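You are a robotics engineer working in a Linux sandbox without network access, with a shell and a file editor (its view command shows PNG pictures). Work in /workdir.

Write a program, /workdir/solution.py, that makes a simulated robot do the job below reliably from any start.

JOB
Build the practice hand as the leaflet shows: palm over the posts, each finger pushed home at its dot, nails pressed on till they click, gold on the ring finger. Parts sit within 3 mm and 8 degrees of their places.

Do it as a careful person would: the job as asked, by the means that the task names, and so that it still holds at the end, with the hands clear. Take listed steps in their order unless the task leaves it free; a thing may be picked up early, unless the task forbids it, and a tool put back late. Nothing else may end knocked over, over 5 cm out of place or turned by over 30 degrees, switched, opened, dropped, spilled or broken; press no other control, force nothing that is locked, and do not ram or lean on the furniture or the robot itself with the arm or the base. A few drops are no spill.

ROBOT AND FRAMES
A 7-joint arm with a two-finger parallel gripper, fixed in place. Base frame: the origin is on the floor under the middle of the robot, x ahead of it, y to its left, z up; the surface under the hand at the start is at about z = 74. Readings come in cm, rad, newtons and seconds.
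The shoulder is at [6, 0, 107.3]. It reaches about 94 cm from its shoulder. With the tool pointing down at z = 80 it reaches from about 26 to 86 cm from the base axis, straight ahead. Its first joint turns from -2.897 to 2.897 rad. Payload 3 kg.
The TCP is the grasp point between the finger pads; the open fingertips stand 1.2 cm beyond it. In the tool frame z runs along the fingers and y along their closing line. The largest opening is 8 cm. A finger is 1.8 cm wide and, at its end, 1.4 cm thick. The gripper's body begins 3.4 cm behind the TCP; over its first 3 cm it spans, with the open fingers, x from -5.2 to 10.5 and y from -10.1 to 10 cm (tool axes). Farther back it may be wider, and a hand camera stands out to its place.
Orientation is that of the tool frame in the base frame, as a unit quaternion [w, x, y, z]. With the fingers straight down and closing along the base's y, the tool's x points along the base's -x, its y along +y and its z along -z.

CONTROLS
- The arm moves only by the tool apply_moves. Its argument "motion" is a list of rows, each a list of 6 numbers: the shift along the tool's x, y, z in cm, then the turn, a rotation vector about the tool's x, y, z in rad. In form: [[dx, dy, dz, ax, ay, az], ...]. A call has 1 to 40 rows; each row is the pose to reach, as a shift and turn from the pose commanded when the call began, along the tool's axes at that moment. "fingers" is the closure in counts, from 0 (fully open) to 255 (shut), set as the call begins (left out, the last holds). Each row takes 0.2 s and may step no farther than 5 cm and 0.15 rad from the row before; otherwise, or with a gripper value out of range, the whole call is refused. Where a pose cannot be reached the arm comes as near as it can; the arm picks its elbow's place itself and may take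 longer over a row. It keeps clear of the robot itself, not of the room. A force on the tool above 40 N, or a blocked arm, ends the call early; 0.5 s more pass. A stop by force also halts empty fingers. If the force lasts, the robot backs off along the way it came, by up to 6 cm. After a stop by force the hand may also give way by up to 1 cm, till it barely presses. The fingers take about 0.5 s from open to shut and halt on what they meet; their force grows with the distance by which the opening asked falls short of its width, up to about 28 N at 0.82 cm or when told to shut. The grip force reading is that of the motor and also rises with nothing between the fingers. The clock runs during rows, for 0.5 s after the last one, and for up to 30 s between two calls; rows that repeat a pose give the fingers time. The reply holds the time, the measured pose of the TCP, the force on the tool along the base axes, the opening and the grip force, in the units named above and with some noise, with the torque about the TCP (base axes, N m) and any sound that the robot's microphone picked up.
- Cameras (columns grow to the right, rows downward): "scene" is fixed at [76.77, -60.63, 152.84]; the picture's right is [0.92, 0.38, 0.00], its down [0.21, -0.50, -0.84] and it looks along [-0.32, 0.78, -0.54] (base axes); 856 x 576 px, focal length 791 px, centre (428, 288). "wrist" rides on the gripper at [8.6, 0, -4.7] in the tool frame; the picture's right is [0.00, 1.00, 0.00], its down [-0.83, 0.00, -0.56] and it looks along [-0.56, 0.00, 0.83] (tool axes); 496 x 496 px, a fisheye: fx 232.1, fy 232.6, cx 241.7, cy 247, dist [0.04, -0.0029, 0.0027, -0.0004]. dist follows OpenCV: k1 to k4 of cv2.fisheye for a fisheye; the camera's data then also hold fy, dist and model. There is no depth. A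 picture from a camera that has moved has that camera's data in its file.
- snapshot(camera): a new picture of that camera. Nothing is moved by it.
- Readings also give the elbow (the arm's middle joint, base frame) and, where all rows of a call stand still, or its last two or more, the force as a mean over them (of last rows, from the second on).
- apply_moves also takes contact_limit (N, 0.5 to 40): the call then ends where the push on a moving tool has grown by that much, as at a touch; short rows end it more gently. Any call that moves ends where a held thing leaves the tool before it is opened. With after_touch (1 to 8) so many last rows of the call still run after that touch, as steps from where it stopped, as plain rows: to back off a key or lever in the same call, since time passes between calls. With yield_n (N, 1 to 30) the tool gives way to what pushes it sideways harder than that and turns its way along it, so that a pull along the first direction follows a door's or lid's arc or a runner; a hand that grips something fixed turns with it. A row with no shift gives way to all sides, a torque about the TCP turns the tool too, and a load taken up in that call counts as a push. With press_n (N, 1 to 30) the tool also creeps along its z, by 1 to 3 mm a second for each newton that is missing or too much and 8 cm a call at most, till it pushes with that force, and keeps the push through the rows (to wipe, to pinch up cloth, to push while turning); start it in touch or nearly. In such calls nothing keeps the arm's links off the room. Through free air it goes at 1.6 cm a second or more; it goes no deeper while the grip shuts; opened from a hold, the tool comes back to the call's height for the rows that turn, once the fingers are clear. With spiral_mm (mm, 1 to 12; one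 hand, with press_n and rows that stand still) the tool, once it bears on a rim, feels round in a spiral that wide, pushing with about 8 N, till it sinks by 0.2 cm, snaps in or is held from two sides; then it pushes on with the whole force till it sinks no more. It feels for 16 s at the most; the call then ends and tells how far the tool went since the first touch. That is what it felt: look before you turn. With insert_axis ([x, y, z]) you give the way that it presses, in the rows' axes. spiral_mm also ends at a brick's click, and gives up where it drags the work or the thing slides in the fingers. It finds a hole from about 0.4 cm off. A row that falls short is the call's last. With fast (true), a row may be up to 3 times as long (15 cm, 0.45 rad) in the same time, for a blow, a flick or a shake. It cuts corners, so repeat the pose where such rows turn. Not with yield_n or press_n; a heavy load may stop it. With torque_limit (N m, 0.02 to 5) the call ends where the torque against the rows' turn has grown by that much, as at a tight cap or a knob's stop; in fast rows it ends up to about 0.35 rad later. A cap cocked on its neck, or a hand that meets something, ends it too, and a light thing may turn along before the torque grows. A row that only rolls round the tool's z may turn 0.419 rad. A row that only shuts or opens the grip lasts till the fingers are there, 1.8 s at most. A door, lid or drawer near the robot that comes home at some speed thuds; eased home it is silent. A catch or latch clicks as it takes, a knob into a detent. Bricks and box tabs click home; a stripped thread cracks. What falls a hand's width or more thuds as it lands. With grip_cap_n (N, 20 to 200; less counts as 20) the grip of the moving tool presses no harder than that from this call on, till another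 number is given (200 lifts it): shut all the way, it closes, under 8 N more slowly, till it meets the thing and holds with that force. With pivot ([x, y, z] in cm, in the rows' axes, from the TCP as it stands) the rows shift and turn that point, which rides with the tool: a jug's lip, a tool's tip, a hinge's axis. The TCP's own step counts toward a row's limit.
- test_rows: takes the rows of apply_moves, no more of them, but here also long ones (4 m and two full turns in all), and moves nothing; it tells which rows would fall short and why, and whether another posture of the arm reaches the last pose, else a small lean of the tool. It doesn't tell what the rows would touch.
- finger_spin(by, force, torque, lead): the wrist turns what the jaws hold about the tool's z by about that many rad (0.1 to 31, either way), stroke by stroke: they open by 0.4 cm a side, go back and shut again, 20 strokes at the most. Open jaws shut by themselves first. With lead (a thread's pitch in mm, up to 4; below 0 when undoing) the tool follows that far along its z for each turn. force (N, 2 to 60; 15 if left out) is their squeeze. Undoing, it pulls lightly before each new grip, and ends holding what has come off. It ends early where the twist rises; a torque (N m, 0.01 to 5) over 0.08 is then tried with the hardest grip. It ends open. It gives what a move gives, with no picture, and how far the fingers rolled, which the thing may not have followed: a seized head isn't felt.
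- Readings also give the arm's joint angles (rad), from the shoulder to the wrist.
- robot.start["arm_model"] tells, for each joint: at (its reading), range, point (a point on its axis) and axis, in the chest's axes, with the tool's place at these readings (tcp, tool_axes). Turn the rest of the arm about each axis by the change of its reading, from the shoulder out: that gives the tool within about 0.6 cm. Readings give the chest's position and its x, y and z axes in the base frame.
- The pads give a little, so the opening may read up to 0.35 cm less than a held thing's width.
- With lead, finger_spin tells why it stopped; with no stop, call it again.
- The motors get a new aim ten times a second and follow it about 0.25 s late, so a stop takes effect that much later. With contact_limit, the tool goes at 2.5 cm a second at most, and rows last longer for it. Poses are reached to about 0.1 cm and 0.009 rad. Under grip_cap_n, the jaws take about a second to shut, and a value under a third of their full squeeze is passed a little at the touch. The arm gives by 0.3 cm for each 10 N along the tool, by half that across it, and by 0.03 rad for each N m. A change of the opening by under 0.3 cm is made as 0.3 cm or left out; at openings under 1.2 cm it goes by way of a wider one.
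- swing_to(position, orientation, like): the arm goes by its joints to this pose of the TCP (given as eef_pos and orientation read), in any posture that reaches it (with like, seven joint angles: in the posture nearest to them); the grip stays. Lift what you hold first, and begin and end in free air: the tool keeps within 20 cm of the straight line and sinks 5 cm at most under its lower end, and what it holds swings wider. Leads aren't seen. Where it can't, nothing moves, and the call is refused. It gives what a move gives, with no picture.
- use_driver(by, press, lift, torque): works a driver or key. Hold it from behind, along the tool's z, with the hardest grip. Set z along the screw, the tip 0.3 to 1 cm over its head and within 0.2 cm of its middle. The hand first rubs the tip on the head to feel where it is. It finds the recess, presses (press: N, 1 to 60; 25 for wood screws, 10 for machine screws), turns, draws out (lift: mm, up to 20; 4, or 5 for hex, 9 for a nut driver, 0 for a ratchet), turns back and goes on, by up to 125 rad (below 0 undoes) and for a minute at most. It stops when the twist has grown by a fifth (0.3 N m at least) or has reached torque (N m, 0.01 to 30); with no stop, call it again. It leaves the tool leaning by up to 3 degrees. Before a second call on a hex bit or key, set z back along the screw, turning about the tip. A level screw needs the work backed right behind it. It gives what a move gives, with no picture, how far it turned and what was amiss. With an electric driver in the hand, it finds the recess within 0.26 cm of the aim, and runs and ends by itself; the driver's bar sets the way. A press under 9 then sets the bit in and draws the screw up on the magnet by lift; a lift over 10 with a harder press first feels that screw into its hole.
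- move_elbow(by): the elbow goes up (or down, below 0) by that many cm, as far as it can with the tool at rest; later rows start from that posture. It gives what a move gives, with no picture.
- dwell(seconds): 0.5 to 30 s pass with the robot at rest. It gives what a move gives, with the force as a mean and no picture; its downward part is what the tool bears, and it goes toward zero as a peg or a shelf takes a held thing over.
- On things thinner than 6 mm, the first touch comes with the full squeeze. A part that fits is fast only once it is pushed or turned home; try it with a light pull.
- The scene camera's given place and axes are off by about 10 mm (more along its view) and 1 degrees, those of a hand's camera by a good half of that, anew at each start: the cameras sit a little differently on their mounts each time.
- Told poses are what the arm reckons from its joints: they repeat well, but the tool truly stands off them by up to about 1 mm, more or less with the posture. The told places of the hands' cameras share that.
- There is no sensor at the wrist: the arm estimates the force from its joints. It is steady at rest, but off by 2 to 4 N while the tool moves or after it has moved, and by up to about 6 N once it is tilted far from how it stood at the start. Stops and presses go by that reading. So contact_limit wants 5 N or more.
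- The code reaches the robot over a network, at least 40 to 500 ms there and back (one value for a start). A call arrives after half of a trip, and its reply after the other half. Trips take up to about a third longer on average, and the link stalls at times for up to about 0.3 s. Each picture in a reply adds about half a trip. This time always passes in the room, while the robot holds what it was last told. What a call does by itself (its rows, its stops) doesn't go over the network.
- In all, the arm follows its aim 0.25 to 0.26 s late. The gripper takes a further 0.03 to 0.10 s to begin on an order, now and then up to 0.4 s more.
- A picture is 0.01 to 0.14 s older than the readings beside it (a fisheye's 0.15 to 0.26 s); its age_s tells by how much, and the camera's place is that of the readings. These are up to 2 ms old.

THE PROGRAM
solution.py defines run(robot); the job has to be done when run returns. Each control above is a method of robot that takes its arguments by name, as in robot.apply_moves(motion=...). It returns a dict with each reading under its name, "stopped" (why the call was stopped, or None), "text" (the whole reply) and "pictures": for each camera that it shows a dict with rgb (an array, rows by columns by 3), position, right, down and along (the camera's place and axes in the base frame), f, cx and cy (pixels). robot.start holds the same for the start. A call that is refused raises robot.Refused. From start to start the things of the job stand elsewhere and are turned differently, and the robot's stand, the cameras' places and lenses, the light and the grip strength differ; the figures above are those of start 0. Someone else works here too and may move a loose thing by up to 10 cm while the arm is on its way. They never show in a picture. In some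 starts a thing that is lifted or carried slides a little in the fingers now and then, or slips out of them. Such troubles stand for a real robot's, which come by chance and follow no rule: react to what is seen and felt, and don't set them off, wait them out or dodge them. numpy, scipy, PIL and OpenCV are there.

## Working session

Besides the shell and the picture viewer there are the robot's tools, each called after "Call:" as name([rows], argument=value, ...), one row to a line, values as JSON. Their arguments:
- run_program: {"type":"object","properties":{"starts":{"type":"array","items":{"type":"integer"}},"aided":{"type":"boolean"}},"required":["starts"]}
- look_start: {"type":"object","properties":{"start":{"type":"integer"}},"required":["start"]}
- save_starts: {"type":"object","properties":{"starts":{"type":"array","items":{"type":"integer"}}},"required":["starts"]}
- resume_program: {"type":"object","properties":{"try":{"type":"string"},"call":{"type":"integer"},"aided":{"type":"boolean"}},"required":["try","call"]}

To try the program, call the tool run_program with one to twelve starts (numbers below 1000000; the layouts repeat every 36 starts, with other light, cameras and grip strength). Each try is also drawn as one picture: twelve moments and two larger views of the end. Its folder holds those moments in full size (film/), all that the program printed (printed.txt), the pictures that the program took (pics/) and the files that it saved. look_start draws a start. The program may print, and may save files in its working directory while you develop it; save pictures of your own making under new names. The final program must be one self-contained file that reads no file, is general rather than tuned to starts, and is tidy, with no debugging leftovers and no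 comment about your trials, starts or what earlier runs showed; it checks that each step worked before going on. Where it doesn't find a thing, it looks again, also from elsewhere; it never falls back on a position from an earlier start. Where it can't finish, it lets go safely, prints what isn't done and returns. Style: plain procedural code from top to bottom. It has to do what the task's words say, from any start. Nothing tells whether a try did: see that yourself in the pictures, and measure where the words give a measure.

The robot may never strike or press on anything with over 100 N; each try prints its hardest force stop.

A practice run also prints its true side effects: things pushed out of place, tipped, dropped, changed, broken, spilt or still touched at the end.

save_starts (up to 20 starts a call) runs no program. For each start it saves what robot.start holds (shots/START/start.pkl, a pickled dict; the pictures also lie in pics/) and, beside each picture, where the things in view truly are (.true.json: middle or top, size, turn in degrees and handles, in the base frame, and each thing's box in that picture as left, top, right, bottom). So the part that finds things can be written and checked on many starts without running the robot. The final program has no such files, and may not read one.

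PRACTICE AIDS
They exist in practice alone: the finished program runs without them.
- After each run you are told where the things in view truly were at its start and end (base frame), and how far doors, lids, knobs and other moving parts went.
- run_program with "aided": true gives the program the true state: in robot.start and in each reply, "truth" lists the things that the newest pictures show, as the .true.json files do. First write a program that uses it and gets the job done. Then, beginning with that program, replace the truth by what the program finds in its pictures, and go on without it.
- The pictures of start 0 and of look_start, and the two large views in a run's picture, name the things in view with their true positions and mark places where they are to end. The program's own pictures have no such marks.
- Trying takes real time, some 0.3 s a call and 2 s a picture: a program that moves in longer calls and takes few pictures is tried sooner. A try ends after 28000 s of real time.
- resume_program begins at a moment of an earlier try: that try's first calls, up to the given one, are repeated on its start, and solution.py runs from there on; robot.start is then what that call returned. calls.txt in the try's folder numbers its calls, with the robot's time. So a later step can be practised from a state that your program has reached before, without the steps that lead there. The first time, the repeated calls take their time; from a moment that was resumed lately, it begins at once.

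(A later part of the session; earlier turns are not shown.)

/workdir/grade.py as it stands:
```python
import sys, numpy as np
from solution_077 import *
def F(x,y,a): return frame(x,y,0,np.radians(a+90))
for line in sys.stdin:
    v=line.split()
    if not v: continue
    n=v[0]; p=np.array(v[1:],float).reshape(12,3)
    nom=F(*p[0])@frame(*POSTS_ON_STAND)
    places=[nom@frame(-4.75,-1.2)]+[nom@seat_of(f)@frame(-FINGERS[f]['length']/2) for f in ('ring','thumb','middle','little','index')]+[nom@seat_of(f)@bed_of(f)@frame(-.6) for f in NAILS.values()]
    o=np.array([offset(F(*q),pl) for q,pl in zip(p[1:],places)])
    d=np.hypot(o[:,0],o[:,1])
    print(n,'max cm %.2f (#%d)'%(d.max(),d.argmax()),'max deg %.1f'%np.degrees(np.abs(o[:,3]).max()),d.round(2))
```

View /workdir/tmp/ends086.png

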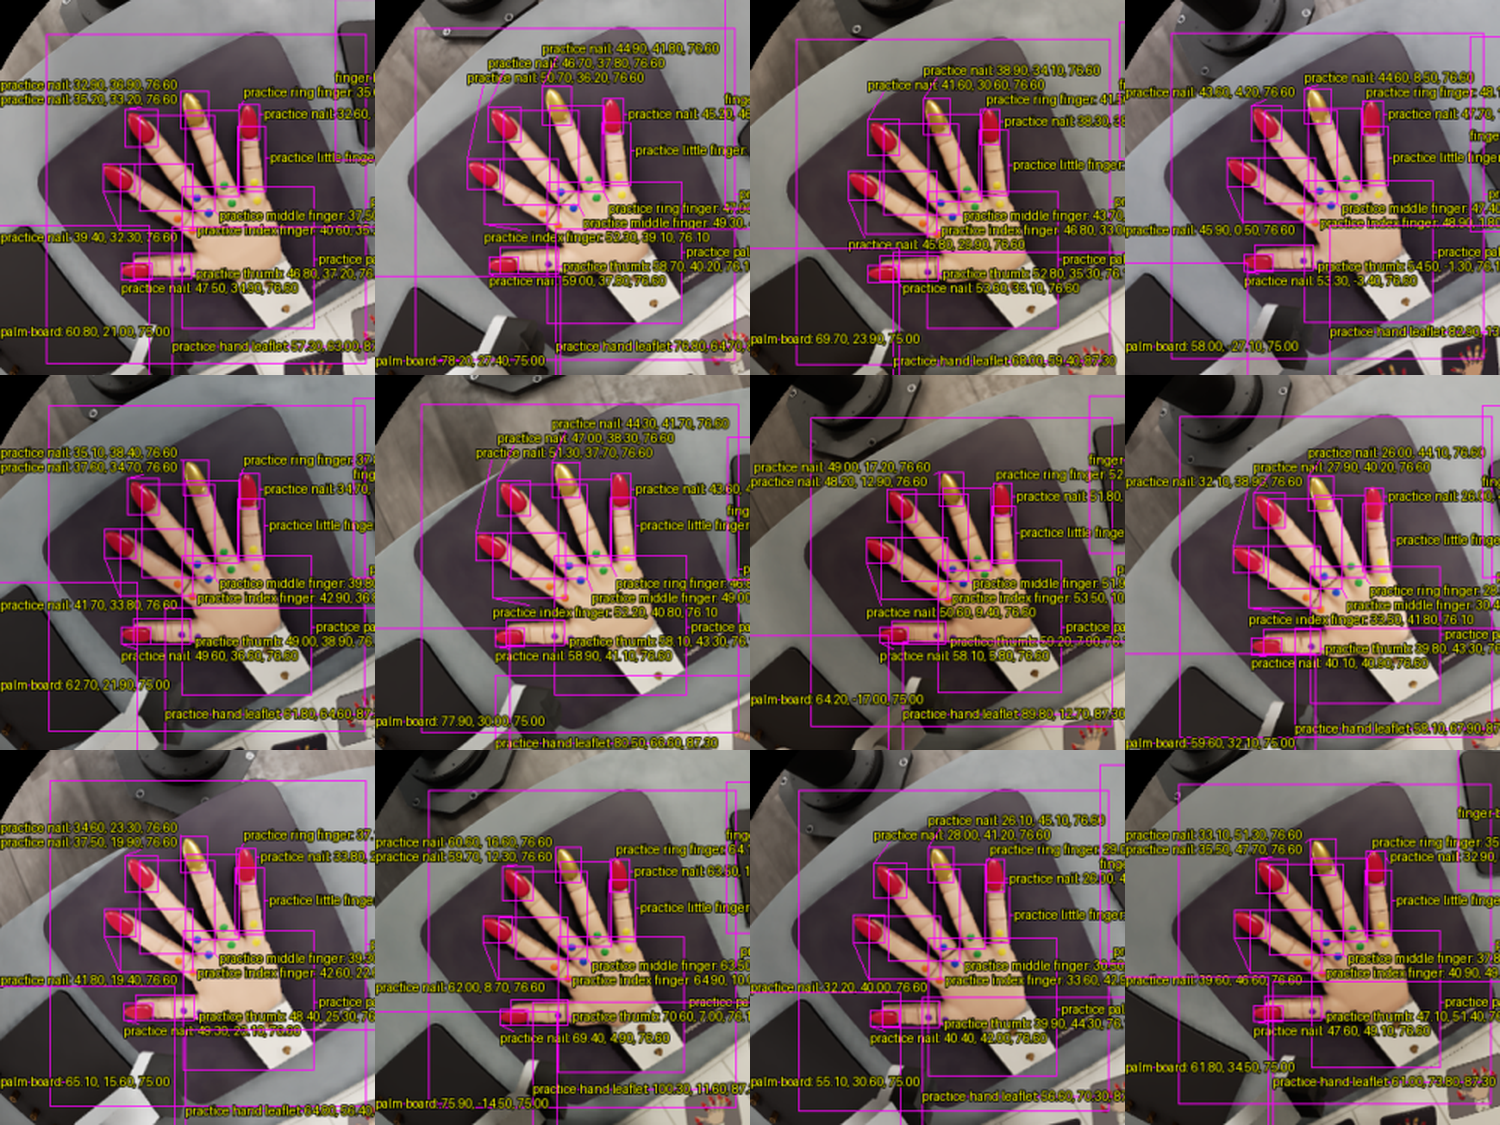

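Call:
run_program(starts=[180,181,182,183,184,185,186,187,188,189,190,191])

```text
start 180: the program ran to its end; ended at 1051 s after 595 calls; force stops 0; side effects: none; picture: runs/087_start180/film.png
truly, at the start (base frame, cm): practice stand middle [35.7, 43.9, 76.2], turned -52.0 degrees; practice palm middle [51.4, 21.8, 75.9], turned 162.0 degrees; practice ring finger middle [11.5, 71.2, 75.4], turned -40.0 degrees; practice thumb middle [14.9, 68.1, 75.4], turned -47.0 degrees; practice middle finger middle [17.9, 65.3, 75.4], turned -43.0 degrees; practice little finger middle [21.0, 62.5, 75.4], turned -38.0 degrees; practice index finger middle [24.4, 59.4, 75.4], turned -45.0 degrees; practice nail middle [56.8, 10.0, 76.0], turned -32.0 degrees; practice nail middle [58.7, 13.1, 76.0], turned -32.0 degrees; practice nail middle [60.6, 16.1, 76.0], turned -32.0 degrees; practice nail middle [62.6, 19.2, 76.0], turned -32.0 degrees; practice nail middle [64.5, 22.2, 76.0], turned -32.0 degrees; finger board middle [17.9, 65.3, 74.3], turned -43.0 degrees
truly, at the end (base frame, cm): practice stand middle [35.8, 43.9, 76.2], turned -52.0 degrees; practice palm middle [38.5, 45.9, 76.7], turned -52.0 degrees; practice ring finger middle [28.8, 42.3, 76.1], turned -61.0 degrees; practice thumb middle [39.6, 38.8, 76.1], turned 6.0 degrees; practice middle finger middle [30.2, 39.2, 76.1], turned -46.0 degrees; practice little finger middle [28.8, 45.6, 76.1], turned -75.0 degrees; practice index finger middle [33.2, 37.8, 76.1], turned -31.0 degrees; practice nail middle [39.9, 36.4, 76.6], turned 6.0 degrees; practice nail middle [31.5, 35.0, 76.6], turned -32.0 degrees; practice nail middle [27.5, 36.5, 76.6], turned -45.0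 degrees; practice nail middle [25.8, 40.6, 76.6], turned -63.0 degrees; practice nail middle [26.2, 45.0, 76.6], turned -78.0 degrees; practice hand leaflet middle [53.3, 67.6, 87.3], turned -37.0 degrees; finger board middle [17.9, 65.3, 74.3], turned -43.0 degrees; palm board middle [54.8, 20.4, 75.0], turned -32.0 degrees
The hand is built.

start 181: the program ran to its end; ended at 1033 s after 592 calls; force stops 0; side effects: none; picture: runs/087_start181/film.png
truly, at the start (base frame, cm): practice stand middle [53.2, 45.1, 76.2], turned -53.0 degrees; practice palm middle [75.7, 27.7, 75.9], turned -48.0 degrees; practice ring finger middle [24.9, 69.7, 75.4], turned -31.0 degrees; practice thumb middle [28.7, 67.1, 75.4], turned -38.0 degrees; practice middle finger middle [32.2, 64.8, 75.4], turned -34.0 degrees; practice little finger middle [35.6, 62.5, 75.4], turned -29.0 degrees; practice index finger middle [41.7, 61.6, 75.4], turned -16.0 degrees; practice nail middle [76.6, 15.2, 76.0], turned -48.0 degrees; practice nail middle [79.3, 17.6, 76.0], turned -48.0 degrees; practice nail middle [81.9, 20.0, 76.0], turned -48.0 degrees; practice nail middle [84.6, 22.4, 76.0], turned -48.0 degrees; practice nail middle [87.3, 24.8, 76.0], turned -48.0 degrees
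truly, at the end (base frame, cm): practice stand middle [55.0, 39.4, 76.2], turned -55.0 degrees; practice palm middle [57.8, 41.3, 76.7], turned -55.0 degrees; practice ring finger middle [48.1, 38.0, 76.1], turned -62.0 degrees; practice thumb middle [58.7, 34.0, 76.1], turned 3.0 degrees; practice middle finger middle [49.4, 35.0, 76.1], turned -47.0 degrees; practice little finger middle [48.0, 41.5, 76.1], turned -78.0 degrees; practice index finger middle [52.2, 33.4, 76.1], turned -33.0 degrees; practice nail middle [58.8, 31.6, 76.6], turned 2.0 degrees; practice nail middle [50.5, 30.7, 76.6], turned -32.0 degrees; practice nail middle [46.6, 32.3, 76.6], turned -48.0 degrees; practice nail middle [45.0, 36.4, 76.6], turned -62.0 degrees; practice nail middle [45.4, 40.9, 76.6], turned -75.0 degrees; palm board middle [77.5, 25.7, 75.0], turned -48.0 degrees; practice hand leaflet middle [67.3, 71.7, 87.3], turned -49.0 degrees; finger board middle [32.2, 64.8, 74.3], turned -34.0 degrees
The hand is built.

start 182: the program ran to its end; ended at 1809 s after 957 calls; force stops 0; side effects: none; picture: runs/087_start182/film.png
truly, at the start (base frame, cm): practice stand middle [76.2, -0.7, 76.2], turned -92.0 degrees; practice palm middle [80.4, -26.1, 75.9], turned -106.0 degrees; practice ring finger middle [76.4, 36.6, 75.4], turned -89.0 degrees; practice thumb middle [76.3, 32.1, 75.4], turned -96.0 degrees; practice middle finger middle [76.2, 27.9, 75.4], turned -92.0 degrees; practice little finger middle [76.1, 23.8, 75.4], turned -87.0 degrees; practice index finger middle [73.9, 19.9, 75.4], turned -98.0 degrees; practice nail middle [70.2, -33.5, 76.0], turned -106.0 degrees; practice nail middle [73.6, -34.5, 76.0],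 turned -106.0 degrees; practice nail middle [77.1, -35.5, 76.0], turned -106.0 degrees; practice nail middle [80.6, -36.5, 76.0], turned -106.0 degrees; practice nail middle [84.0, -37.5, 76.0], turned -106.0 degrees
truly, at the end (base frame, cm): practice stand middle [76.2, -0.7, 76.2], turned -92.0 degrees; practice palm middle [79.5, -0.9, 76.7], turned -92.0 degrees; practice ring finger middle [69.8, 2.4, 76.1], turned -99.0 degrees; practice thumb middle [75.9, -7.1, 76.1], turned -34.0 degrees; practice middle finger middle [69.0, -0.9, 76.1], turned -84.0 degrees; practice little finger middle [71.9, 5.1, 76.1], turned -114.0 degrees; practice index finger middle [70.3, -3.9, 76.1], turned -70.0 degrees; practice nail middle [74.5, -9.0, 76.6], turned -36.0 degrees; practice nail middle [67.3, -5.0, 76.6], turned -67.0 degrees; practice nail middle [65.2, -1.2, 76.6], turned -87.0 degrees; practice nail middle [66.4, 2.9, 76.6], turned -101.0 degrees; practice nail middle [69.4, 6.2, 76.6], turned -115.0 degrees; practice hand leaflet middle [105.3, -1.0, 87.3], turned -90.0 degrees; finger board middle [76.2, 27.9, 74.3], turned -92.0 degrees; palm board middle [80.0, -28.8, 75.0], turned -106.0 degrees
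Trying again: the arm did not get where it was sent (stopped in row 8: the held thing left the tool; the commanded pose is now the measured one)
Trying again: the jaws met something on the way down to the red nail 2
Trying again: the jaws met something on the way down to the red nail 2
Trying again: the arm did not get where it was sent (stopped in row 14: the held thing left the tool; the commanded pose is now the measured one)
The hand is built.

start 183: the program ran to its end; ended at 1632 s after 878 calls; force stops 0; side effects: none; picture: runs/087_start183/film.png
truly, at the start (base frame, cm): practice stand middle [51.3, 44.2, 76.2], turned -45.0 degrees; practice palm middle [66.5, 25.2, 75.9], turned -176.0 degrees; practice ring finger middle [27.5, 73.7, 75.4], turned -44.0 degrees; practice thumb middle [30.7, 70.4, 75.4], turned -51.0 degrees; practice middle finger middle [33.6, 67.3, 75.4], turned -47.0 degrees; practice little finger middle [36.4, 64.3, 75.4], turned -42.0 degrees; practice index finger middle [39.4, 58.8, 75.4], turned 27.0 degrees; practice nail middle [68.4, 11.7, 76.0], turned -52.0 degrees; practice nail middle [71.2, 13.9, 76.0], turned -52.0 degrees; practice nail middle [74.0, 16.1, 76.0], turned -52.0 degrees; practice nail middle [76.8, 18.3, 76.0], turned -52.0 degrees; practice nail middle [79.7, 20.6, 76.0], turned -52.0 degrees; finger board middle [33.5, 67.3, 74.3], turned -47.0 degrees
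truly, at the end (base frame, cm): practice stand middle [51.3, 44.2, 76.2], turned -45.0 degrees; practice palm middle [53.7, 46.5, 76.7], turned -45.0 degrees; practice ring finger middle [44.6, 41.6, 76.1], turned -53.0 degrees; practice thumb middle [55.8, 39.6, 76.1], turned 14.0 degrees; practice middle finger middle [46.5, 38.9, 76.1], turned -38.0 degrees; practice little finger middle [44.2, 45.0, 76.1], turned -67.0 degrees; practice index finger middle [49.6, 37.8, 76.1], turned -23.0 degrees; practice nail middle [56.4, 37.3, 76.6], turned 12.0 degrees; practice nail middle [48.3, 34.8, 76.6], turned -23.0 degrees; practice nail middle [44.2, 35.9, 76.6], turned -38.0 degrees; practice nail middle [41.8, 39.5, 76.6], turned -53.0 degrees; practice nail middle [41.7, 44.0, 76.6], turned -68.0 degrees; practice hand leaflet middle [66.8, 68.6, 87.3], turned -50.0 degrees; finger board middle [33.5, 67.3, 74.3], turned -47.0 degrees; palm board middle [70.1, 22.5, 75.0], turned -53.0 degrees
Trying again: the arm did not get where it was sent (stopped in row 10: the held thing left the tool; the commanded pose is now the measured one)
Trying again: the arm did not get where it was sent (stopped in row 7: the held thing left the tool; the commanded pose is now the measured one)
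Trying again: the arm did not get where it was sent (stopped in row 6: the held thing left the tool; the commanded pose is now the measured one)
Trying again: the jaws did not get the nail
Trying again: the red nail 2 is not where it was
Trying again: the red nail 2 is not where it was
Trying again: the red nail 2 is not where it was
The hand is built.

start 184: the program ran to its end; ended at 1236 s after 604 calls; force stops 0; side effects: none; picture: runs/087_start184/film.png
truly, at the start (base frame, cm): practice stand middle [38.7, 37.1, 76.2], turned -45.0 degrees; practice palm middle [55.7, 17.6, 75.9], turned -32.0 degrees; practice ring finger middle [10.4, 62.6, 75.4], turned -32.0 degrees; practice thumb middle [14.1, 60.0, 75.4], turned -39.0 degrees; practice middle finger middle [17.5, 57.6, 75.4], turned -35.0 degrees; practice little finger middle [20.9, 55.3, 75.4], turned -30.0 degrees; practice index finger middle [27.0, 52.5, 75.4], turned 58.0 degrees; practice nail middle [60.1, 5.8, 76.0], turned -32.0 degrees; practice nail middle [62.0, 8.8, 76.0], turned -32.0 degrees; practice nail middle [63.9, 11.9, 76.0], turned -32.0 degrees; practice nail middle [65.8, 15.0, 76.0], turned -32.0 degrees; practice nail middle [67.7, 18.1, 76.0], turned -32.0 degrees; palm board middle [58.1, 16.1, 75.0], turned -32.0 degrees
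truly, at the end (base frame, cm): practice stand middle [38.8, 37.1, 76.2], turned -45.0 degrees; practice palm middle [41.2, 39.4, 76.7], turned -45.0 degrees; practice ring finger middle [32.1, 34.5, 76.1], turned -53.0 degrees; practice thumb middle [43.3, 32.5, 76.1], turned 15.0 degrees; practice middle finger middle [34.0, 31.7, 76.1], turned -37.0 degrees; practice little finger middle [31.6, 37.9, 76.1], turned -68.0 degrees; practice index finger middle [37.1, 30.6, 76.1], turned -22.0 degrees; practice nail middle [43.9, 30.2, 76.6], turned 14.0 degrees; practice nail middle [35.9, 27.6, 76.6], turned -22.0 degrees; practice nail middle [31.7, 28.7, 76.6], turned -40.0 degrees; practice nail middle [29.3, 32.4, 76.6], turned -55.0 degrees; practice nail middle [29.1, 36.9, 76.6], turned -65.0 degrees; practice hand leaflet middle [58.2, 56.5, 87.3], turned -45.0 degrees; finger board middle [17.5, 57.6, 74.3], turned -35.0 degrees; palm board middle [58.1, 16.1, 75.0], turned -32.0 degrees
The hand is built.

start 185: the program ran to its end; ended at 1189 s after 590 calls; force stops 0; side effects: none; picture: runs/087_start185/film.png
truly, at the start (base frame, cm): practice stand middle [43.7, 58.3, 76.2], turned -47.0 degrees; practice palm middle [62.8, 40.8, 75.9], turned -67.0 degrees; practice ring finger middle [15.0, 81.2, 75.4], turned -44.0 degrees; practice thumb middle [18.1, 77.8, 75.4], turned -51.0 degrees; practice middle finger middle [20.9, 74.7, 75.4], turned -47.0 degrees; practice little finger middle [23.7, 71.7, 75.4], turned -42.0 degrees; practice index finger middle [26.8, 68.3, 75.4], turned -49.0 degrees; practice nail middle [59.5, 28.6, 76.0], turned -67.0 degrees; practice nail middle [62.8, 30.0, 76.0], turned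 -67.0 degrees; practice nail middle [66.2, 31.4, 76.0], turned -67.0 degrees; practice nail middle [69.5, 32.8, 76.0], turned -67.0 degrees; practice nail middle [72.8, 34.2, 76.0], turned -67.0 degrees; finger board middle [20.9, 74.7, 74.3], turned -47.0 degrees
truly, at the end (base frame, cm): practice stand middle [43.7, 58.4, 76.2], turned -47.0 degrees; practice palm middle [46.2, 60.6, 76.7], turned -48.0 degrees; practice ring finger middle [36.8, 56.1, 76.1], turned -55.0 degrees; practice thumb middle [48.0, 53.5, 76.1], turned 12.0 degrees; practice middle finger middle [38.6, 53.4, 76.1], turned -41.0 degrees; practice little finger middle [36.5, 59.5, 76.1], turned -70.0 degrees; practice index finger middle [41.7, 52.0, 76.1], turned -24.0 degrees; practice nail middle [48.4, 51.2, 76.6], turned 9.0 degrees; practice nail middle [40.4, 49.1, 76.6], turned -25.0 degrees; practice nail middle [36.1, 50.5, 76.6], turned -44.0 degrees; practice nail middle [34.0, 54.1, 76.6], turned -56.0 degrees; practice nail middle [34.0, 58.6, 76.6], turned -71.0 degrees; practice hand leaflet middle [66.1, 75.5, 87.3], turned -40.0 degrees; finger board middle [20.9, 74.7, 74.3], turned -47.0 degrees; palm board middle [63.9, 38.3, 75.0], turned -67.0 degrees
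The hand is built.

start 186: the program ran to its end; ended at 1279 s after 651 calls; force stops 0; side effects: none; picture: runs/087_start186/film.png
truly, at the start (base frame, cm): practice stand middle [38.9, 39.8, 76.2], turned -40.0 degrees; practice palm middle [59.8, 23.6, 75.9], turned -40.0 degrees; practice ring finger middle [15.4, 67.9, 75.4], turned -42.0 degrees; practice thumb middle [18.6, 64.7, 75.4], turned -49.0 degrees; practice middle finger middle [21.6, 61.7, 75.4], turned -45.0 degrees; practice little finger middle [24.5, 58.8, 75.4], turned -40.0 degrees; practice index finger middle [27.8, 55.6, 75.4], turned -47.0 degrees; practice nail middle [62.4, 11.3, 76.0], turned -40.0 degrees; practice nail middle [64.7, 14.1, 76.0], turned -40.0 degrees; practice nail middle [67.0, 16.8, 76.0], turned -40.0 degrees; practice nail middle [69.4, 19.6, 76.0], turned -40.0 degrees; practice nail middle [71.7, 22.3, 76.0], turned -40.0 degrees; palm board middle [61.9, 21.9, 75.0], turned -40.0 degrees
truly, at the end (base frame, cm): practice stand middle [38.9, 39.8, 76.2], turned -40.0 degrees; practice palm middle [41.1, 42.3, 76.7], turned -40.0 degrees; practice ring finger middle [32.4, 36.5, 76.1], turned -48.0 degrees; practice thumb middle [43.8, 35.7, 76.1], turned 21.0 degrees; practice middle finger middle [34.7, 34.0, 76.1], turned -31.0 degrees; practice little finger middle [31.7, 39.9, 76.1], turned -63.0 degrees; practice index finger middle [37.8, 33.2, 76.1], turned -17.0 degrees; practice nail middle [44.7, 33.4, 76.6], turned 19.0 degrees; practice nail middle [36.8, 30.1, 76.6], turned -21.0 degrees; practice nail middle [32.7, 30.7, 76.6], turned -32.0 degrees; practice nail middle [29.9, 34.2, 76.6], turned -49.0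 degrees; practice nail middle [29.3, 38.7, 76.6], turned -64.0 degrees; finger board middle [21.6, 61.7, 74.3], turned -45.0 degrees; practice hand leaflet middle [58.0, 63.4, 87.3], turned -57.0 degrees; palm board middle [61.8, 21.9, 75.0], turned -40.0 degrees
Trying again: the arm did not get where it was sent (stopped in row 16: the held thing left the tool; the commanded pose is now the measured one)
Trying again: the index finger is not where it was
Trying again: the jaws met something on the way down to the index finger
The hand is built.

start 187: the program ran to its end; ended at 1456 s after 749 calls; force stops 0; side effects: none; picture: runs/087_start187/film.png
truly, at the start (base frame, cm): practice stand middle [45.5, 43.7, 76.2], turned -43.0 degrees; practice palm middle [64.4, 27.3, 75.9], turned -47.0 degrees; practice ring finger middle [23.9, 75.8, 75.4], turned -49.0 degrees; practice thumb middle [26.8, 72.2, 75.4], turned -56.0 degrees; practice middle finger middle [29.3, 68.9, 75.4], turned -52.0 degrees; practice little finger middle [31.8, 65.6, 75.4], turned -47.0 degrees; practice index finger middle [34.7, 62.0, 75.4], turned -54.0 degrees; practice nail middle [65.5, 14.8, 76.0], turned -47.0 degrees; practice nail middle [68.1, 17.2, 76.0], turned -47.0 degrees; practice nail middle [70.8, 19.7, 76.0], turned -47.0 degrees; practice nail middle [73.4, 22.1, 76.0], turned -47.0 degrees; practice nail middle [76.1, 24.6, 76.0], turned -47.0 degrees; palm board middle [66.3, 25.3, 75.0], turned -47.0 degrees
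truly, at the end (base frame, cm): practice stand middle [45.6, 43.8, 76.2], turned -43.0 degrees; practice palm middle [47.9, 46.3, 76.7], turned -43.0 degrees; practice ring finger middle [39.1, 41.0, 76.1], turned -50.0 degrees; practice thumb middle [50.3, 39.5, 76.1], turned 17.0 degrees; practice middle finger middle [41.0, 38.3, 76.1], turned -35.0 degrees; practice little finger middle [38.4, 44.4, 76.1], turned -65.0 degrees; practice index finger middle [44.2, 37.4, 76.1], turned -20.0 degrees; practice nail middle [50.9, 37.2, 76.6], turned 14.0 degrees; practice nail middle [43.1, 34.3, 76.6], turned -21.0 degrees; practice nail middle [38.8, 35.2, 76.6], turned -36.0 degrees; practice nail middle [36.4, 38.8, 76.6], turned -53.0 degrees; practice nail middle [35.9, 43.3, 76.6], turned -68.0 degrees; practice hand leaflet middle [62.2, 70.9, 87.3], turned -51.0 degrees; finger board middle [29.3, 68.9, 74.3], turned -52.0 degrees; palm board middle [66.3, 25.3, 75.0], turned -47.0 degrees
The hand is built.

start 188: the program ran to its end; ended at 2093 s after 1165 calls; force stops 0; side effects: none; picture: runs/087_start188/film.png
truly, at the start (base frame, cm): practice stand middle [40.8, 45.5, 76.2], turned -45.0 degrees; practice palm middle [60.6, 29.8, 75.9], turned -44.0 degrees; practice ring finger middle [11.8, 73.6, 75.4], turned -12.0 degrees; practice thumb middle [16.2, 72.4, 75.4], turned -19.0 degrees; practice middle finger middle [20.2, 71.3, 75.4], turned -15.0 degrees; practice little finger middle [24.2, 70.3, 75.4], turned -10.0 degrees; practice index finger middle [35.0, 62.4, 74.8], turned 127.0 degrees; practice nail middle [62.2, 17.3, 76.0], turned -44.0 degrees; practice nail middle [64.8, 19.9, 76.0], turned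 -44.0 degrees; practice nail middle [67.3, 22.4, 76.0], turned -44.0 degrees; practice nail middle [69.8, 25.0, 76.0], turned -44.0 degrees; practice nail middle [72.3, 27.6, 76.0], turned -44.0 degrees; palm board middle [62.5, 27.9, 75.0], turned -44.0 degrees
truly, at the end (base frame, cm): practice stand middle [40.8, 45.6, 76.2], turned -45.0 degrees; practice palm middle [43.2, 48.0, 76.7], turned -45.0 degrees; practice ring finger middle [34.1, 43.1, 76.1], turned -52.0 degrees; practice thumb middle [45.4, 41.0, 76.1], turned 16.0 degrees; practice middle finger middle [36.0, 40.3, 76.1], turned -37.0 degrees; practice little finger middle [33.7, 46.4, 76.1], turned -68.0 degrees; practice index finger middle [39.2, 39.2, 76.1], turned -21.0 degrees; practice nail middle [46.0, 38.7, 76.6], turned 16.0 degrees; practice nail middle [38.0, 36.2, 76.6], turned -22.0 degrees; practice nail middle [33.6, 37.2, 76.6], turned -39.0 degrees; practice nail middle [31.4, 40.9, 76.6], turned -48.0 degrees; practice nail middle [31.2, 45.4, 76.6], turned -66.0 degrees; practice hand leaflet middle [61.6, 65.0, 87.3], turned -39.0 degrees; finger board middle [20.2, 71.3, 74.3], turned -15.0 degrees; palm board middle [63.2, 27.6, 75.0], turned -44.0 degrees
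Trying again: the arm did not get where it was sent (stopped in row 7: the held thing left the tool; the commanded pose is now the measured one)
Trying again: the arm did not get where it was sent (stopped in row 10: the held thing left the tool; the commanded pose is now the measured one)
Trying again: the gold nail sits badly in the jaws
Trying again: the arm did not get where it was sent (stopped in row 4: the held thing left the tool; the commanded pose is now the measured one)
The hand is built.

start 189: the program ran to its end; ended at 227 s after 94 calls; force stops 0; side effects: none; picture: runs/087_start189/film.png
truly, at the start (base frame, cm): practice stand middle [56.5, 46.8, 76.2], turned -43.0 degrees; practice palm middle [73.0, 28.5, 75.9], turned -45.0 degrees; practice ring finger middle [26.8, 71.2, 75.4], turned -39.0 degrees; practice thumb middle [30.3, 68.2, 75.4], turned -46.0 degrees; practice middle finger middle [33.4, 65.4, 75.4], turned -42.0 degrees; practice little finger middle [36.5, 62.7, 75.4], turned -37.0 degrees; practice index finger middle [39.9, 59.6, 75.4], turned -44.0 degrees; practice nail middle [74.6, 16.0, 76.0], turned -45.0 degrees; practice nail middle [77.1, 18.5, 76.0], turned -45.0 degrees; practice nail middle [79.7, 21.1, 76.0], turned -45.0 degrees; practice nail middle [82.2, 23.6, 76.0], turned -45.0 degrees; practice nail middle [84.8, 26.1, 76.0], turned -45.0 degrees
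truly, at the end (base frame, cm): practice stand middle [56.5, 46.8, 76.2], turned -43.0 degrees; practice palm middle [73.0, 28.5, 75.9], turned -45.0 degrees; practice ring finger middle [26.8, 71.2, 75.4], turned -39.0 degrees; practice thumb middle [30.3, 68.2, 75.4], turned -46.0 degrees; practice middle finger middle [33.4, 65.4, 75.4], turned -42.0 degrees; practice little finger middle [36.5, 62.7, 75.4], turned -37.0 degrees; practice index finger middle [39.9, 59.6, 75.4], turned -44.0 degrees; practice nail middle [74.6, 16.0, 76.0], turned -45.0 degrees; practice nail middle [77.1, 18.5, 76.0], turned -45.0 degrees; practice nail middle [79.7, 21.1, 76.0], turned -45.0 degrees; practice nail middle [82.2, 23.6, 76.0], turned -45.0 degrees; practice nail middle [84.8, 26.1, 76.0], turned -45.0 degrees; palm board middle [75.0, 26.5, 75.0], turned -45.0 degrees; practice hand leaflet middle [69.5, 72.3, 87.3], turned -49.0 degrees
Trying again: the palm is not to be found
Trying again: the palm was not seen well enough to calibrate the camera
Trying again: the palm was not seen well enough to calibrate the camera
Stopped because the palm was not seen well enough to calibrate the camera. Not done: the palm, laying out the thumb, laying out the index finger, laying out the middle finger, laying out the ring finger, laying out the little finger, pushing home the ring finger, pushing home the middle finger, pushing home the little finger, pushing home the index finger, pushing home the thumb, squaring the palm, the nail of the thumb, the nail of the index finger, the nail of the middle finger, the nail of the ring finger, the nail of the little finger, the last check.

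start 190: the program ran to its end; ended at 1156 s after 602 calls; force stops 0; side effects: none; picture: runs/087_start190/film.png
truly, at the start (base frame, cm): practice stand middle [40.3, 43.1, 76.2], turned -46.0 degrees; practice palm middle [57.4, 27.7, 75.9], turned -43.0 degrees; practice ring finger middle [14.5, 73.5, 75.4], turned -43.0 degrees; practice thumb middle [17.7, 70.2, 75.4], turned -50.0 degrees; practice middle finger middle [20.7, 67.2, 75.4], turned -46.0 degrees; practice little finger middle [23.5, 64.3, 75.4], turned -41.0 degrees; practice index finger middle [26.8, 61.0, 75.4], turned -48.0 degrees; practice nail middle [59.4, 15.3, 76.0], turned -43.0 degrees; practice nail middle [61.9, 17.9, 76.0], turned -43.0 degrees; practice nail middle [64.3, 20.5, 76.0], turned -43.0 degrees; practice nail middle [66.8, 23.2, 76.0], turned -43.0 degrees; practice nail middle [69.2, 25.8, 76.0], turned -43.0 degrees; finger board middle [20.6, 67.2, 74.3], turned -46.0 degrees
truly, at the end (base frame, cm): practice stand middle [40.3, 43.1, 76.2], turned -46.0 degrees; practice palm middle [42.8, 45.4, 76.7], turned -46.0 degrees; practice ring finger middle [33.7, 40.7, 76.1], turned -53.0 degrees; practice thumb middle [44.9, 38.5, 76.1], turned 14.0 degrees; practice middle finger middle [35.5, 37.8, 76.1], turned -38.0 degrees; practice little finger middle [33.2, 44.0, 76.1], turned -68.0 degrees; practice index finger middle [38.6, 36.7, 76.1], turned -24.0 degrees; practice nail middle [45.4, 36.1, 76.6], turned 12.0 degrees; practice nail middle [37.3, 33.8, 76.6], turned -26.0 degrees; practice nail middle [33.2, 34.8, 76.6], turned -40.0 degrees; practice nail middle [30.9, 38.6, 76.6], turned -54.0 degrees; practice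 nail middle [30.7, 43.0, 76.6], turned -69.0 degrees; practice hand leaflet middle [59.5, 67.0, 87.3], turned -53.0 degrees; palm board middle [59.4, 25.9, 75.0], turned -43.0 degrees; finger board middle [20.6, 67.2, 74.3], turned -46.0 degrees
The hand is built.

start 191: the program ran to its end; ended at 1194 s after 578 calls; force stops 1, the hardest at 40 N; side effects: none; picture: runs/087_start191/film.png
truly, at the start (base frame, cm): practice stand middle [44.2, 51.3, 76.2], turned -45.0 degrees; practice palm middle [62.0, 35.1, 75.9], turned 148.0 degrees; practice ring finger middle [21.6, 82.2, 75.4], turned -44.0 degrees; practice thumb middle [24.7, 78.8, 75.4], turned -51.0 degrees; practice middle finger middle [27.5, 75.8, 75.4], turned -47.0 degrees; practice little finger middle [30.3, 72.8, 75.4], turned -42.0 degrees; practice index finger middle [34.8, 66.0, 75.3], turned -21.0 degrees; practice nail middle [62.6, 21.4, 76.0], turned -53.0 degrees; practice nail middle [65.4, 23.5, 76.0], turned -53.0 degrees; practice nail middle [68.3, 25.7, 76.0], turned -53.0 degrees; practice nail middle [71.1, 27.9, 76.0], turned -53.0 degrees; practice nail middle [74.0, 30.1, 76.0], turned -53.0 degrees
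truly, at the end (base frame, cm): practice stand middle [44.2, 51.3, 76.2], turned -45.0 degrees; practice palm middle [46.6, 53.7, 76.7], turned -45.0 degrees; practice ring finger middle [37.6, 48.8, 76.1], turned -53.0 degrees; practice thumb middle [48.8, 46.8, 76.1], turned 17.0 degrees; practice middle finger middle [39.4, 46.0, 76.1], turned -37.0 degrees; practice little finger middle [37.1, 52.1, 76.1], turned -67.0 degrees; practice index finger middle [42.6, 44.9, 76.1], turned -21.0 degrees; practice nail middle [49.5, 44.5, 76.6], turned 14.0 degrees; practice nail middle [41.4, 41.9, 76.6], turned -22.0 degrees; practice nail middle [37.1, 42.9, 76.6], turned -38.0 degrees; practice nail middle [34.8, 46.7, 76.6], turned -54.0 degrees; practice nail middle [34.6, 51.1, 76.6], turned -70.0 degrees; practice hand leaflet middle [58.4, 72.5, 87.3], turned -46.0 degrees; finger board middle [27.5, 75.8, 74.3], turned -47.0 degrees; palm board middle [64.3, 31.8, 75.0], turned -52.0 degrees
The hand is built.
```

```bash
cd /workdir && python3 grade.py <<'E'
180 35.8 43.9 -52 38.5 45.9 -52 28.8 42.3 -61 39.6 38.8 6 30.2 39.2 -46 28.8 45.6 -75 33.2 37.8 -31 39.9 36.4 6 31.5 35.0 -32 27.5 36.5 -45 25.8 40.6 -63 26.2 45.0 -78
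181 55.0 39.4 -55 57.8 41.3 -55 48.1 38.0 -62 58.7 34.0 3 49.4 35.0 -47 48.0 41.5 -78 52.2 33.4 -33 58.8 31.6 2 50.5 30.7 -32 46.6 32.3 -48 45.0 36.4 -62 45.4 40.9 -75
182 76.2 -0.7 -92 79.5 -0.9 -92 69.8 2.4 -99 75.9 -7.1 -34 69.0 -0.9 -84 71.9 5.1 -114 70.3 -3.9 -70 74.5 -9.0 -36 67.3 -5.0 -67 65.2 -1.2 -87 66.4 2.9 -101 69.4 6.2 -115
183 51.3 44.2 -45 53.7 46.5 -45 44.6 41.6 -53 55.8 39.6 14 46.5 38.9 -38 44.2 45.0 -67 49.6 37.8 -23 56.4 37.3 12 48.3 34.8 -23 44.2 35.9 -38 41.8 39.5 -53 41.7 44.0 -68
184 38.8 37.1 -45 41.2 39.4 -45 32.1 34.5 -53 43.3 32.5 15 34.0 31.7 -37 31.6 37.9 -68 37.1 30.6 -22 43.9 30.2 14 35.9 27.6 -22 31.7 28.7 -40 29.3 32.4 -55 29.1 36.9 -65
185 43.7 58.4 -47 46.2 60.6 -48 36.8 56.1 -55 48.0 53.5 12 38.6 53.4 -41 36.5 59.5 -70 41.7 52.0 -24 48.4 51.2 9 40.4 49.1 -25 36.1 50.5 -44 34.0 54.1 -56 34.0 58.6 -71
186 38.9 39.8 -40 41.1 42.3 -40 32.4 36.5 -48 43.8 35.7 21 34.7 34.0 -31 31.7 39.9 -63 37.8 33.2 -17 44.7 33.4 19 36.8 30.1 -21 32.7 30.7 -32 29.9 34.2 -49 29.3 38.7 -64
187 45.6 43.8 -43 47.9 46.3 -43 39.1 41.0 -50 50.3 39.5 17 41.0 38.3 -35 38.4 44.4 -65 44.2 37.4 -20 50.9 37.2 14 43.1 34.3 -21 38.8 35.2 -36 36.4 38.8 -53 35.9 43.3 -68
188 40.8 45.6 -45 43.2 48.0 -45 34.1 43.1 -52 45.4 41.0 16 36.0 40.3 -37 33.7 46.4 -68 39.2 39.2 -21 46.0 38.7 16 38.0 36.2 -22 33.6 37.2 -39 31.4 40.9 -48 31.2 45.4 -66
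190 40.3 43.1 -46 42.8 45.4 -46 33.7 40.7 -53 44.9 38.5 14 35.5 37.8 -38 33.2 44.0 -68 38.6 36.7 -24 45.4 36.1 12 37.3 33.8 -26 33.2 34.8 -40 30.9 38.6 -54 30.7 43.0 -69
191 44.2 51.3 -45 46.6 53.7 -45 37.6 48.8 -53 48.8 46.8 17 39.4 46.0 -37 37.1 52.1 -67 42.6 44.9 -21 49.5 44.5 14 41.4 41.9 -22 37.1 42.9 -38 34.8 46.7 -54 34.6 51.1 -70
E
ls runs/087_start189/pics | head -50; cat showp.py; grep -n -i "40 N\|force" runs/087_start191/calls.txt | head; head -5 runs/087_start191/calls.txt | cut -c1-300
```

```text
180 max cm 0.31 (#7) max deg 3.5 [0.07 0.16 0.18 0.21 0.04 0.2  0.2  0.31 0.23 0.22 0.12]
181 max cm 0.20 (#6) max deg 3.0 [0.04 0.09 0.16 0.04 0.1  0.08 0.2  0.08 0.1  0.08 0.05]
182 max cm 0.25 (#6) max deg 3.5 [0.08 0.01 0.1  0.06 0.01 0.09 0.25 0.05 0.03 0.09 0.07]
183 max cm 0.12 (#7) max deg 2.5 [0.06 0.07 0.09 0.05 0.07 0.07 0.08 0.12 0.08 0.1  0.06]
184 max cm 0.10 (#5) max deg 3.0 [0.06 0.07 0.09 0.06 0.03 0.1  0.08 0.09 0.02 0.1  0.04]
185 max cm 0.31 (#8) max deg 4.5 [0.08 0.17 0.24 0.22 0.07 0.14 0.28 0.09 0.31 0.15 0.07]
186 max cm 0.20 (#8) max deg 3.5 [0.06 0.2  0.03 0.11 0.08 0.06 0.09 0.09 0.2  0.12 0.06]
187 max cm 0.10 (#6) max deg 2.5 [0.06 0.05 0.06 0.02 0.05 0.08 0.1  0.05 0.03 0.04 0.06]
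188 max cm 0.09 (#8) max deg 4.5 [0.05 0.08 0.09 0.05 0.07 0.05 0.09 0.08 0.09 0.02 0.06]
190 max cm 0.16 (#8) max deg 2.5 [0.08 0.1  0.13 0.08 0.07 0.05 0.11 0.08 0.16 0.09 0.09]
191 max cm 0.15 (#6) max deg 2.5 [0.05 0.08 0.05 0.05 0.07 0.05 0.15 0.08 0.02 0.08 0.06]
000_scene.json
000_scene.png
000_wrist.json
000_wrist.png
002_wrist.json
002_wrist.png
004_wrist.json
004_wrist.png
007_wrist.json
007_wrist.png
010_wrist.json
010_wrist.png
012_wrist.json
012_wrist.png
015_wrist.json
015_wrist.png
018_wrist.json
018_wrist.png
021_wrist.json
021_wrist.png
023_wrist.json
023_wrist.png
026_wrist.json
026_wrist.png
029_wrist.json
029_wrist.png
032_wrist.json
032_wrist.png
035_wrist.json
035_wrist.png
039_wrist.json
039_wrist.png
042_wrist.json
042_wrist.png
044_wrist.json
044_wrist.png
047_wrist.json
047_wrist.png
050_wrist.json
050_wrist.png
052_wrist.json
052_wrist.png
055_wrist.json
055_wrist.png
057_wrist.json
057_wrist.png
060_wrist.json
060_wrist.png
062_wrist.json
062_wrist.png
import sys,cv2,numpy as np
run=sys.argv[1]; ids=sys.argv[2].split(','); crop=int(sys.argv[3]); cols=int(sys.argv[4]); cy=int(sys.argv[5]) if len(sys.argv)>5 else 190
ims=[]
for i in ids:
    im=cv2.imread('runs/%s/pics/%03d_wrist.png'%(run,int(i)))
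    im=im[max(cy-crop,0):max(cy-crop,0)+2*crop,242-crop:242+crop]
    im=cv2.resize(im,(1200//cols,)*2,interpolation=cv2.INTER_CUBIC)
    cv2.putText(im,i,(4,16),0,0.55,(0,255,255),1); ims.append(im)
while len(ims)%cols: ims.append(ims[0]*0)
cv2.imwrite('tmp/a.png',np.vstack([np.hstack(ims[k:k+cols]) for k in range(0,len(ims),cols)]))
1 3.5 s apply_moves
2 3.9 s snapshot
3 5.9 s apply_moves
4 6.2 s snapshot
5 11.0 s apply_moves
```

```bash
cd /workdir && python3 showp.py 087_start189 2,4,7,39,42,44 240 3 240
```

```text
(no output)
```

View /workdir/tmp/a.png

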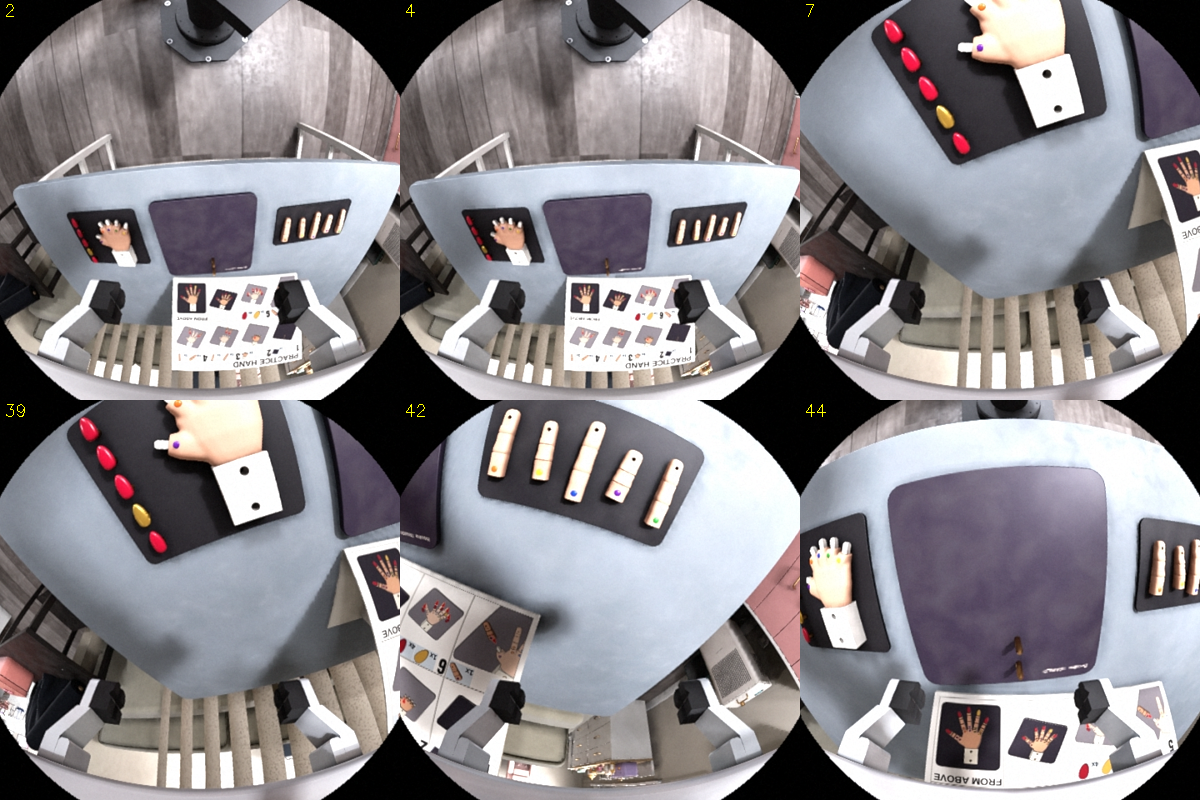

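```bash
cd /workdir && ls runs/087_start189/pics | grep wrist.png | sed 's/_wrist.png//' | tr '\n' ' '; cat runs/087_start189/pics/062_wrist.json | head -c 900; echo; cat dv.py | head -40; ls shots | wc -l; cat t39.py | head -30
```

```text
000 002 004 007 010 012 015 018 021 023 026 029 032 035 039 042 044 047 050 052 055 057 060 062 065 067 070 074 076 079 081 084 086 089 091 094 096 099 101 104 106 108 111 113 115 118 {"position": [68.42, 32.52, 91.75], "right": [0.5831, 0.8124, 0.0034], "down": [0.6723, -0.485, 0.5593], "along": [0.456, -0.3239, -0.8289], "f": 232.1, "cx": 241.7, "cy": 247.0, "fy": 232.6, "dist": [0.04, -0.0029, 0.0027, -0.0004], "model": "fisheye", "age_s": 0.232}
from tools import *
from solution import *
def load(run,state=None):
    f=sorted(glob.glob(f'runs/{run}/state_*.pkl'),key=lambda f:int(f.split('_')[-1][:-4]))
    bot=pickle.load(open(f[0] if state is None else f'runs/{run}/state_{state}.pkl','rb'))
    P={int(p['file'].split('_')[0]):p for p in pics(run)}
    def V(k,op=8):
        p=P[k]; v=make_view(p,told_pose(p)@inv(bot['told_mount']),bot['gains']); v['opening']=op; return v
    return bot,P,V
def draw(bot,v,edges,pose,k=2,box=None):
    im=up(np.uint8(np.clip(v['image'],0,255)),k); cam=inv(camera_of(bot,v))@pose
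    for e in edges:
        if e['view'] is not v: continue
        for q in project(v['lens'],apply(cam,e['points'])): cv2.circle(im,tuple(np.int32((q+.5)*k)),1,(0,255,0),-1)
        for q in e['edges']: cv2.circle(im,tuple(np.int32((q+.5)*k)),1,(0,0,255),-1)
    if box: c=np.int32(project(v['lens'],apply(cam,[-.6,0,.2]))*k); c=np.maximum(c,box*k); im=im[c[1]-box*k:c[1]+box*k,c[0]-box*k:c[0]+box*k]
    return im
def bycall(run):
    calls=[int(l.split()[0]) for l in open(f'runs/{run}/calls.txt') if 'snapshot' in l and l[0].isdigit()]
    files=sorted(int(os.path.basename(f).split('_')[0]) for f in glob.glob(f'runs/{run}/pics/*.png'))
    files=[f for f in files if f>0]
    return dict(zip(calls,files))
37
import glob,re,numpy as np
n=0;starts=0;withslip=0
for d in sorted(glob.glob('runs/036_*')+glob.glob('runs/045_*')+glob.glob('runs/051_*')+glob.glob('runs/062_*')+glob.glob('runs/076_*')):
    try: L=open(d+'/log.txt').read().splitlines()
    except: continue
    starts+=1; palm=None; step=''; pend=None; out=[]
    for l in L:
        m=re.match(r'\s+hand \S+ \S+ \((\S+) (\S+) \S+ \| (\S+?)\)',l)
        if m: palm=[float(x) for x in m.groups()]
        if l.startswith('====='): step=l
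        def rel(x,y):
            a=np.radians(palm[2]); dx,dy=x-palm[0],y-palm[1]; return '(%.1f %.1f)'%(dx*np.cos(a)+dy*np.sin(a),-dx*np.sin(a)+dy*np.cos(a))
        m=re.search(r'#\d+ .*?\[(\S+), (\S+), (\S+)\] F.*row (\d+): the held',l)
        if m and 'nail' in step: pend=step.split()[5]+' row '+m.group(4)+' '+rel(float(m.group(1)),float(m.group(2)))
        m=re.search(r'inspected (red nail \d|gold nail) (UPSET)? ?\((\S+) (\S+) (\S+)',l)
        if m and pend: out.append(pend+' -> '+rel(float(m.group(3)),float(m.group(4)))+' z '+m.group(5)); pend=None
    withslip+=bool(out)
    for o in out: print(d[5:],o)
print(starts,withslip)
```

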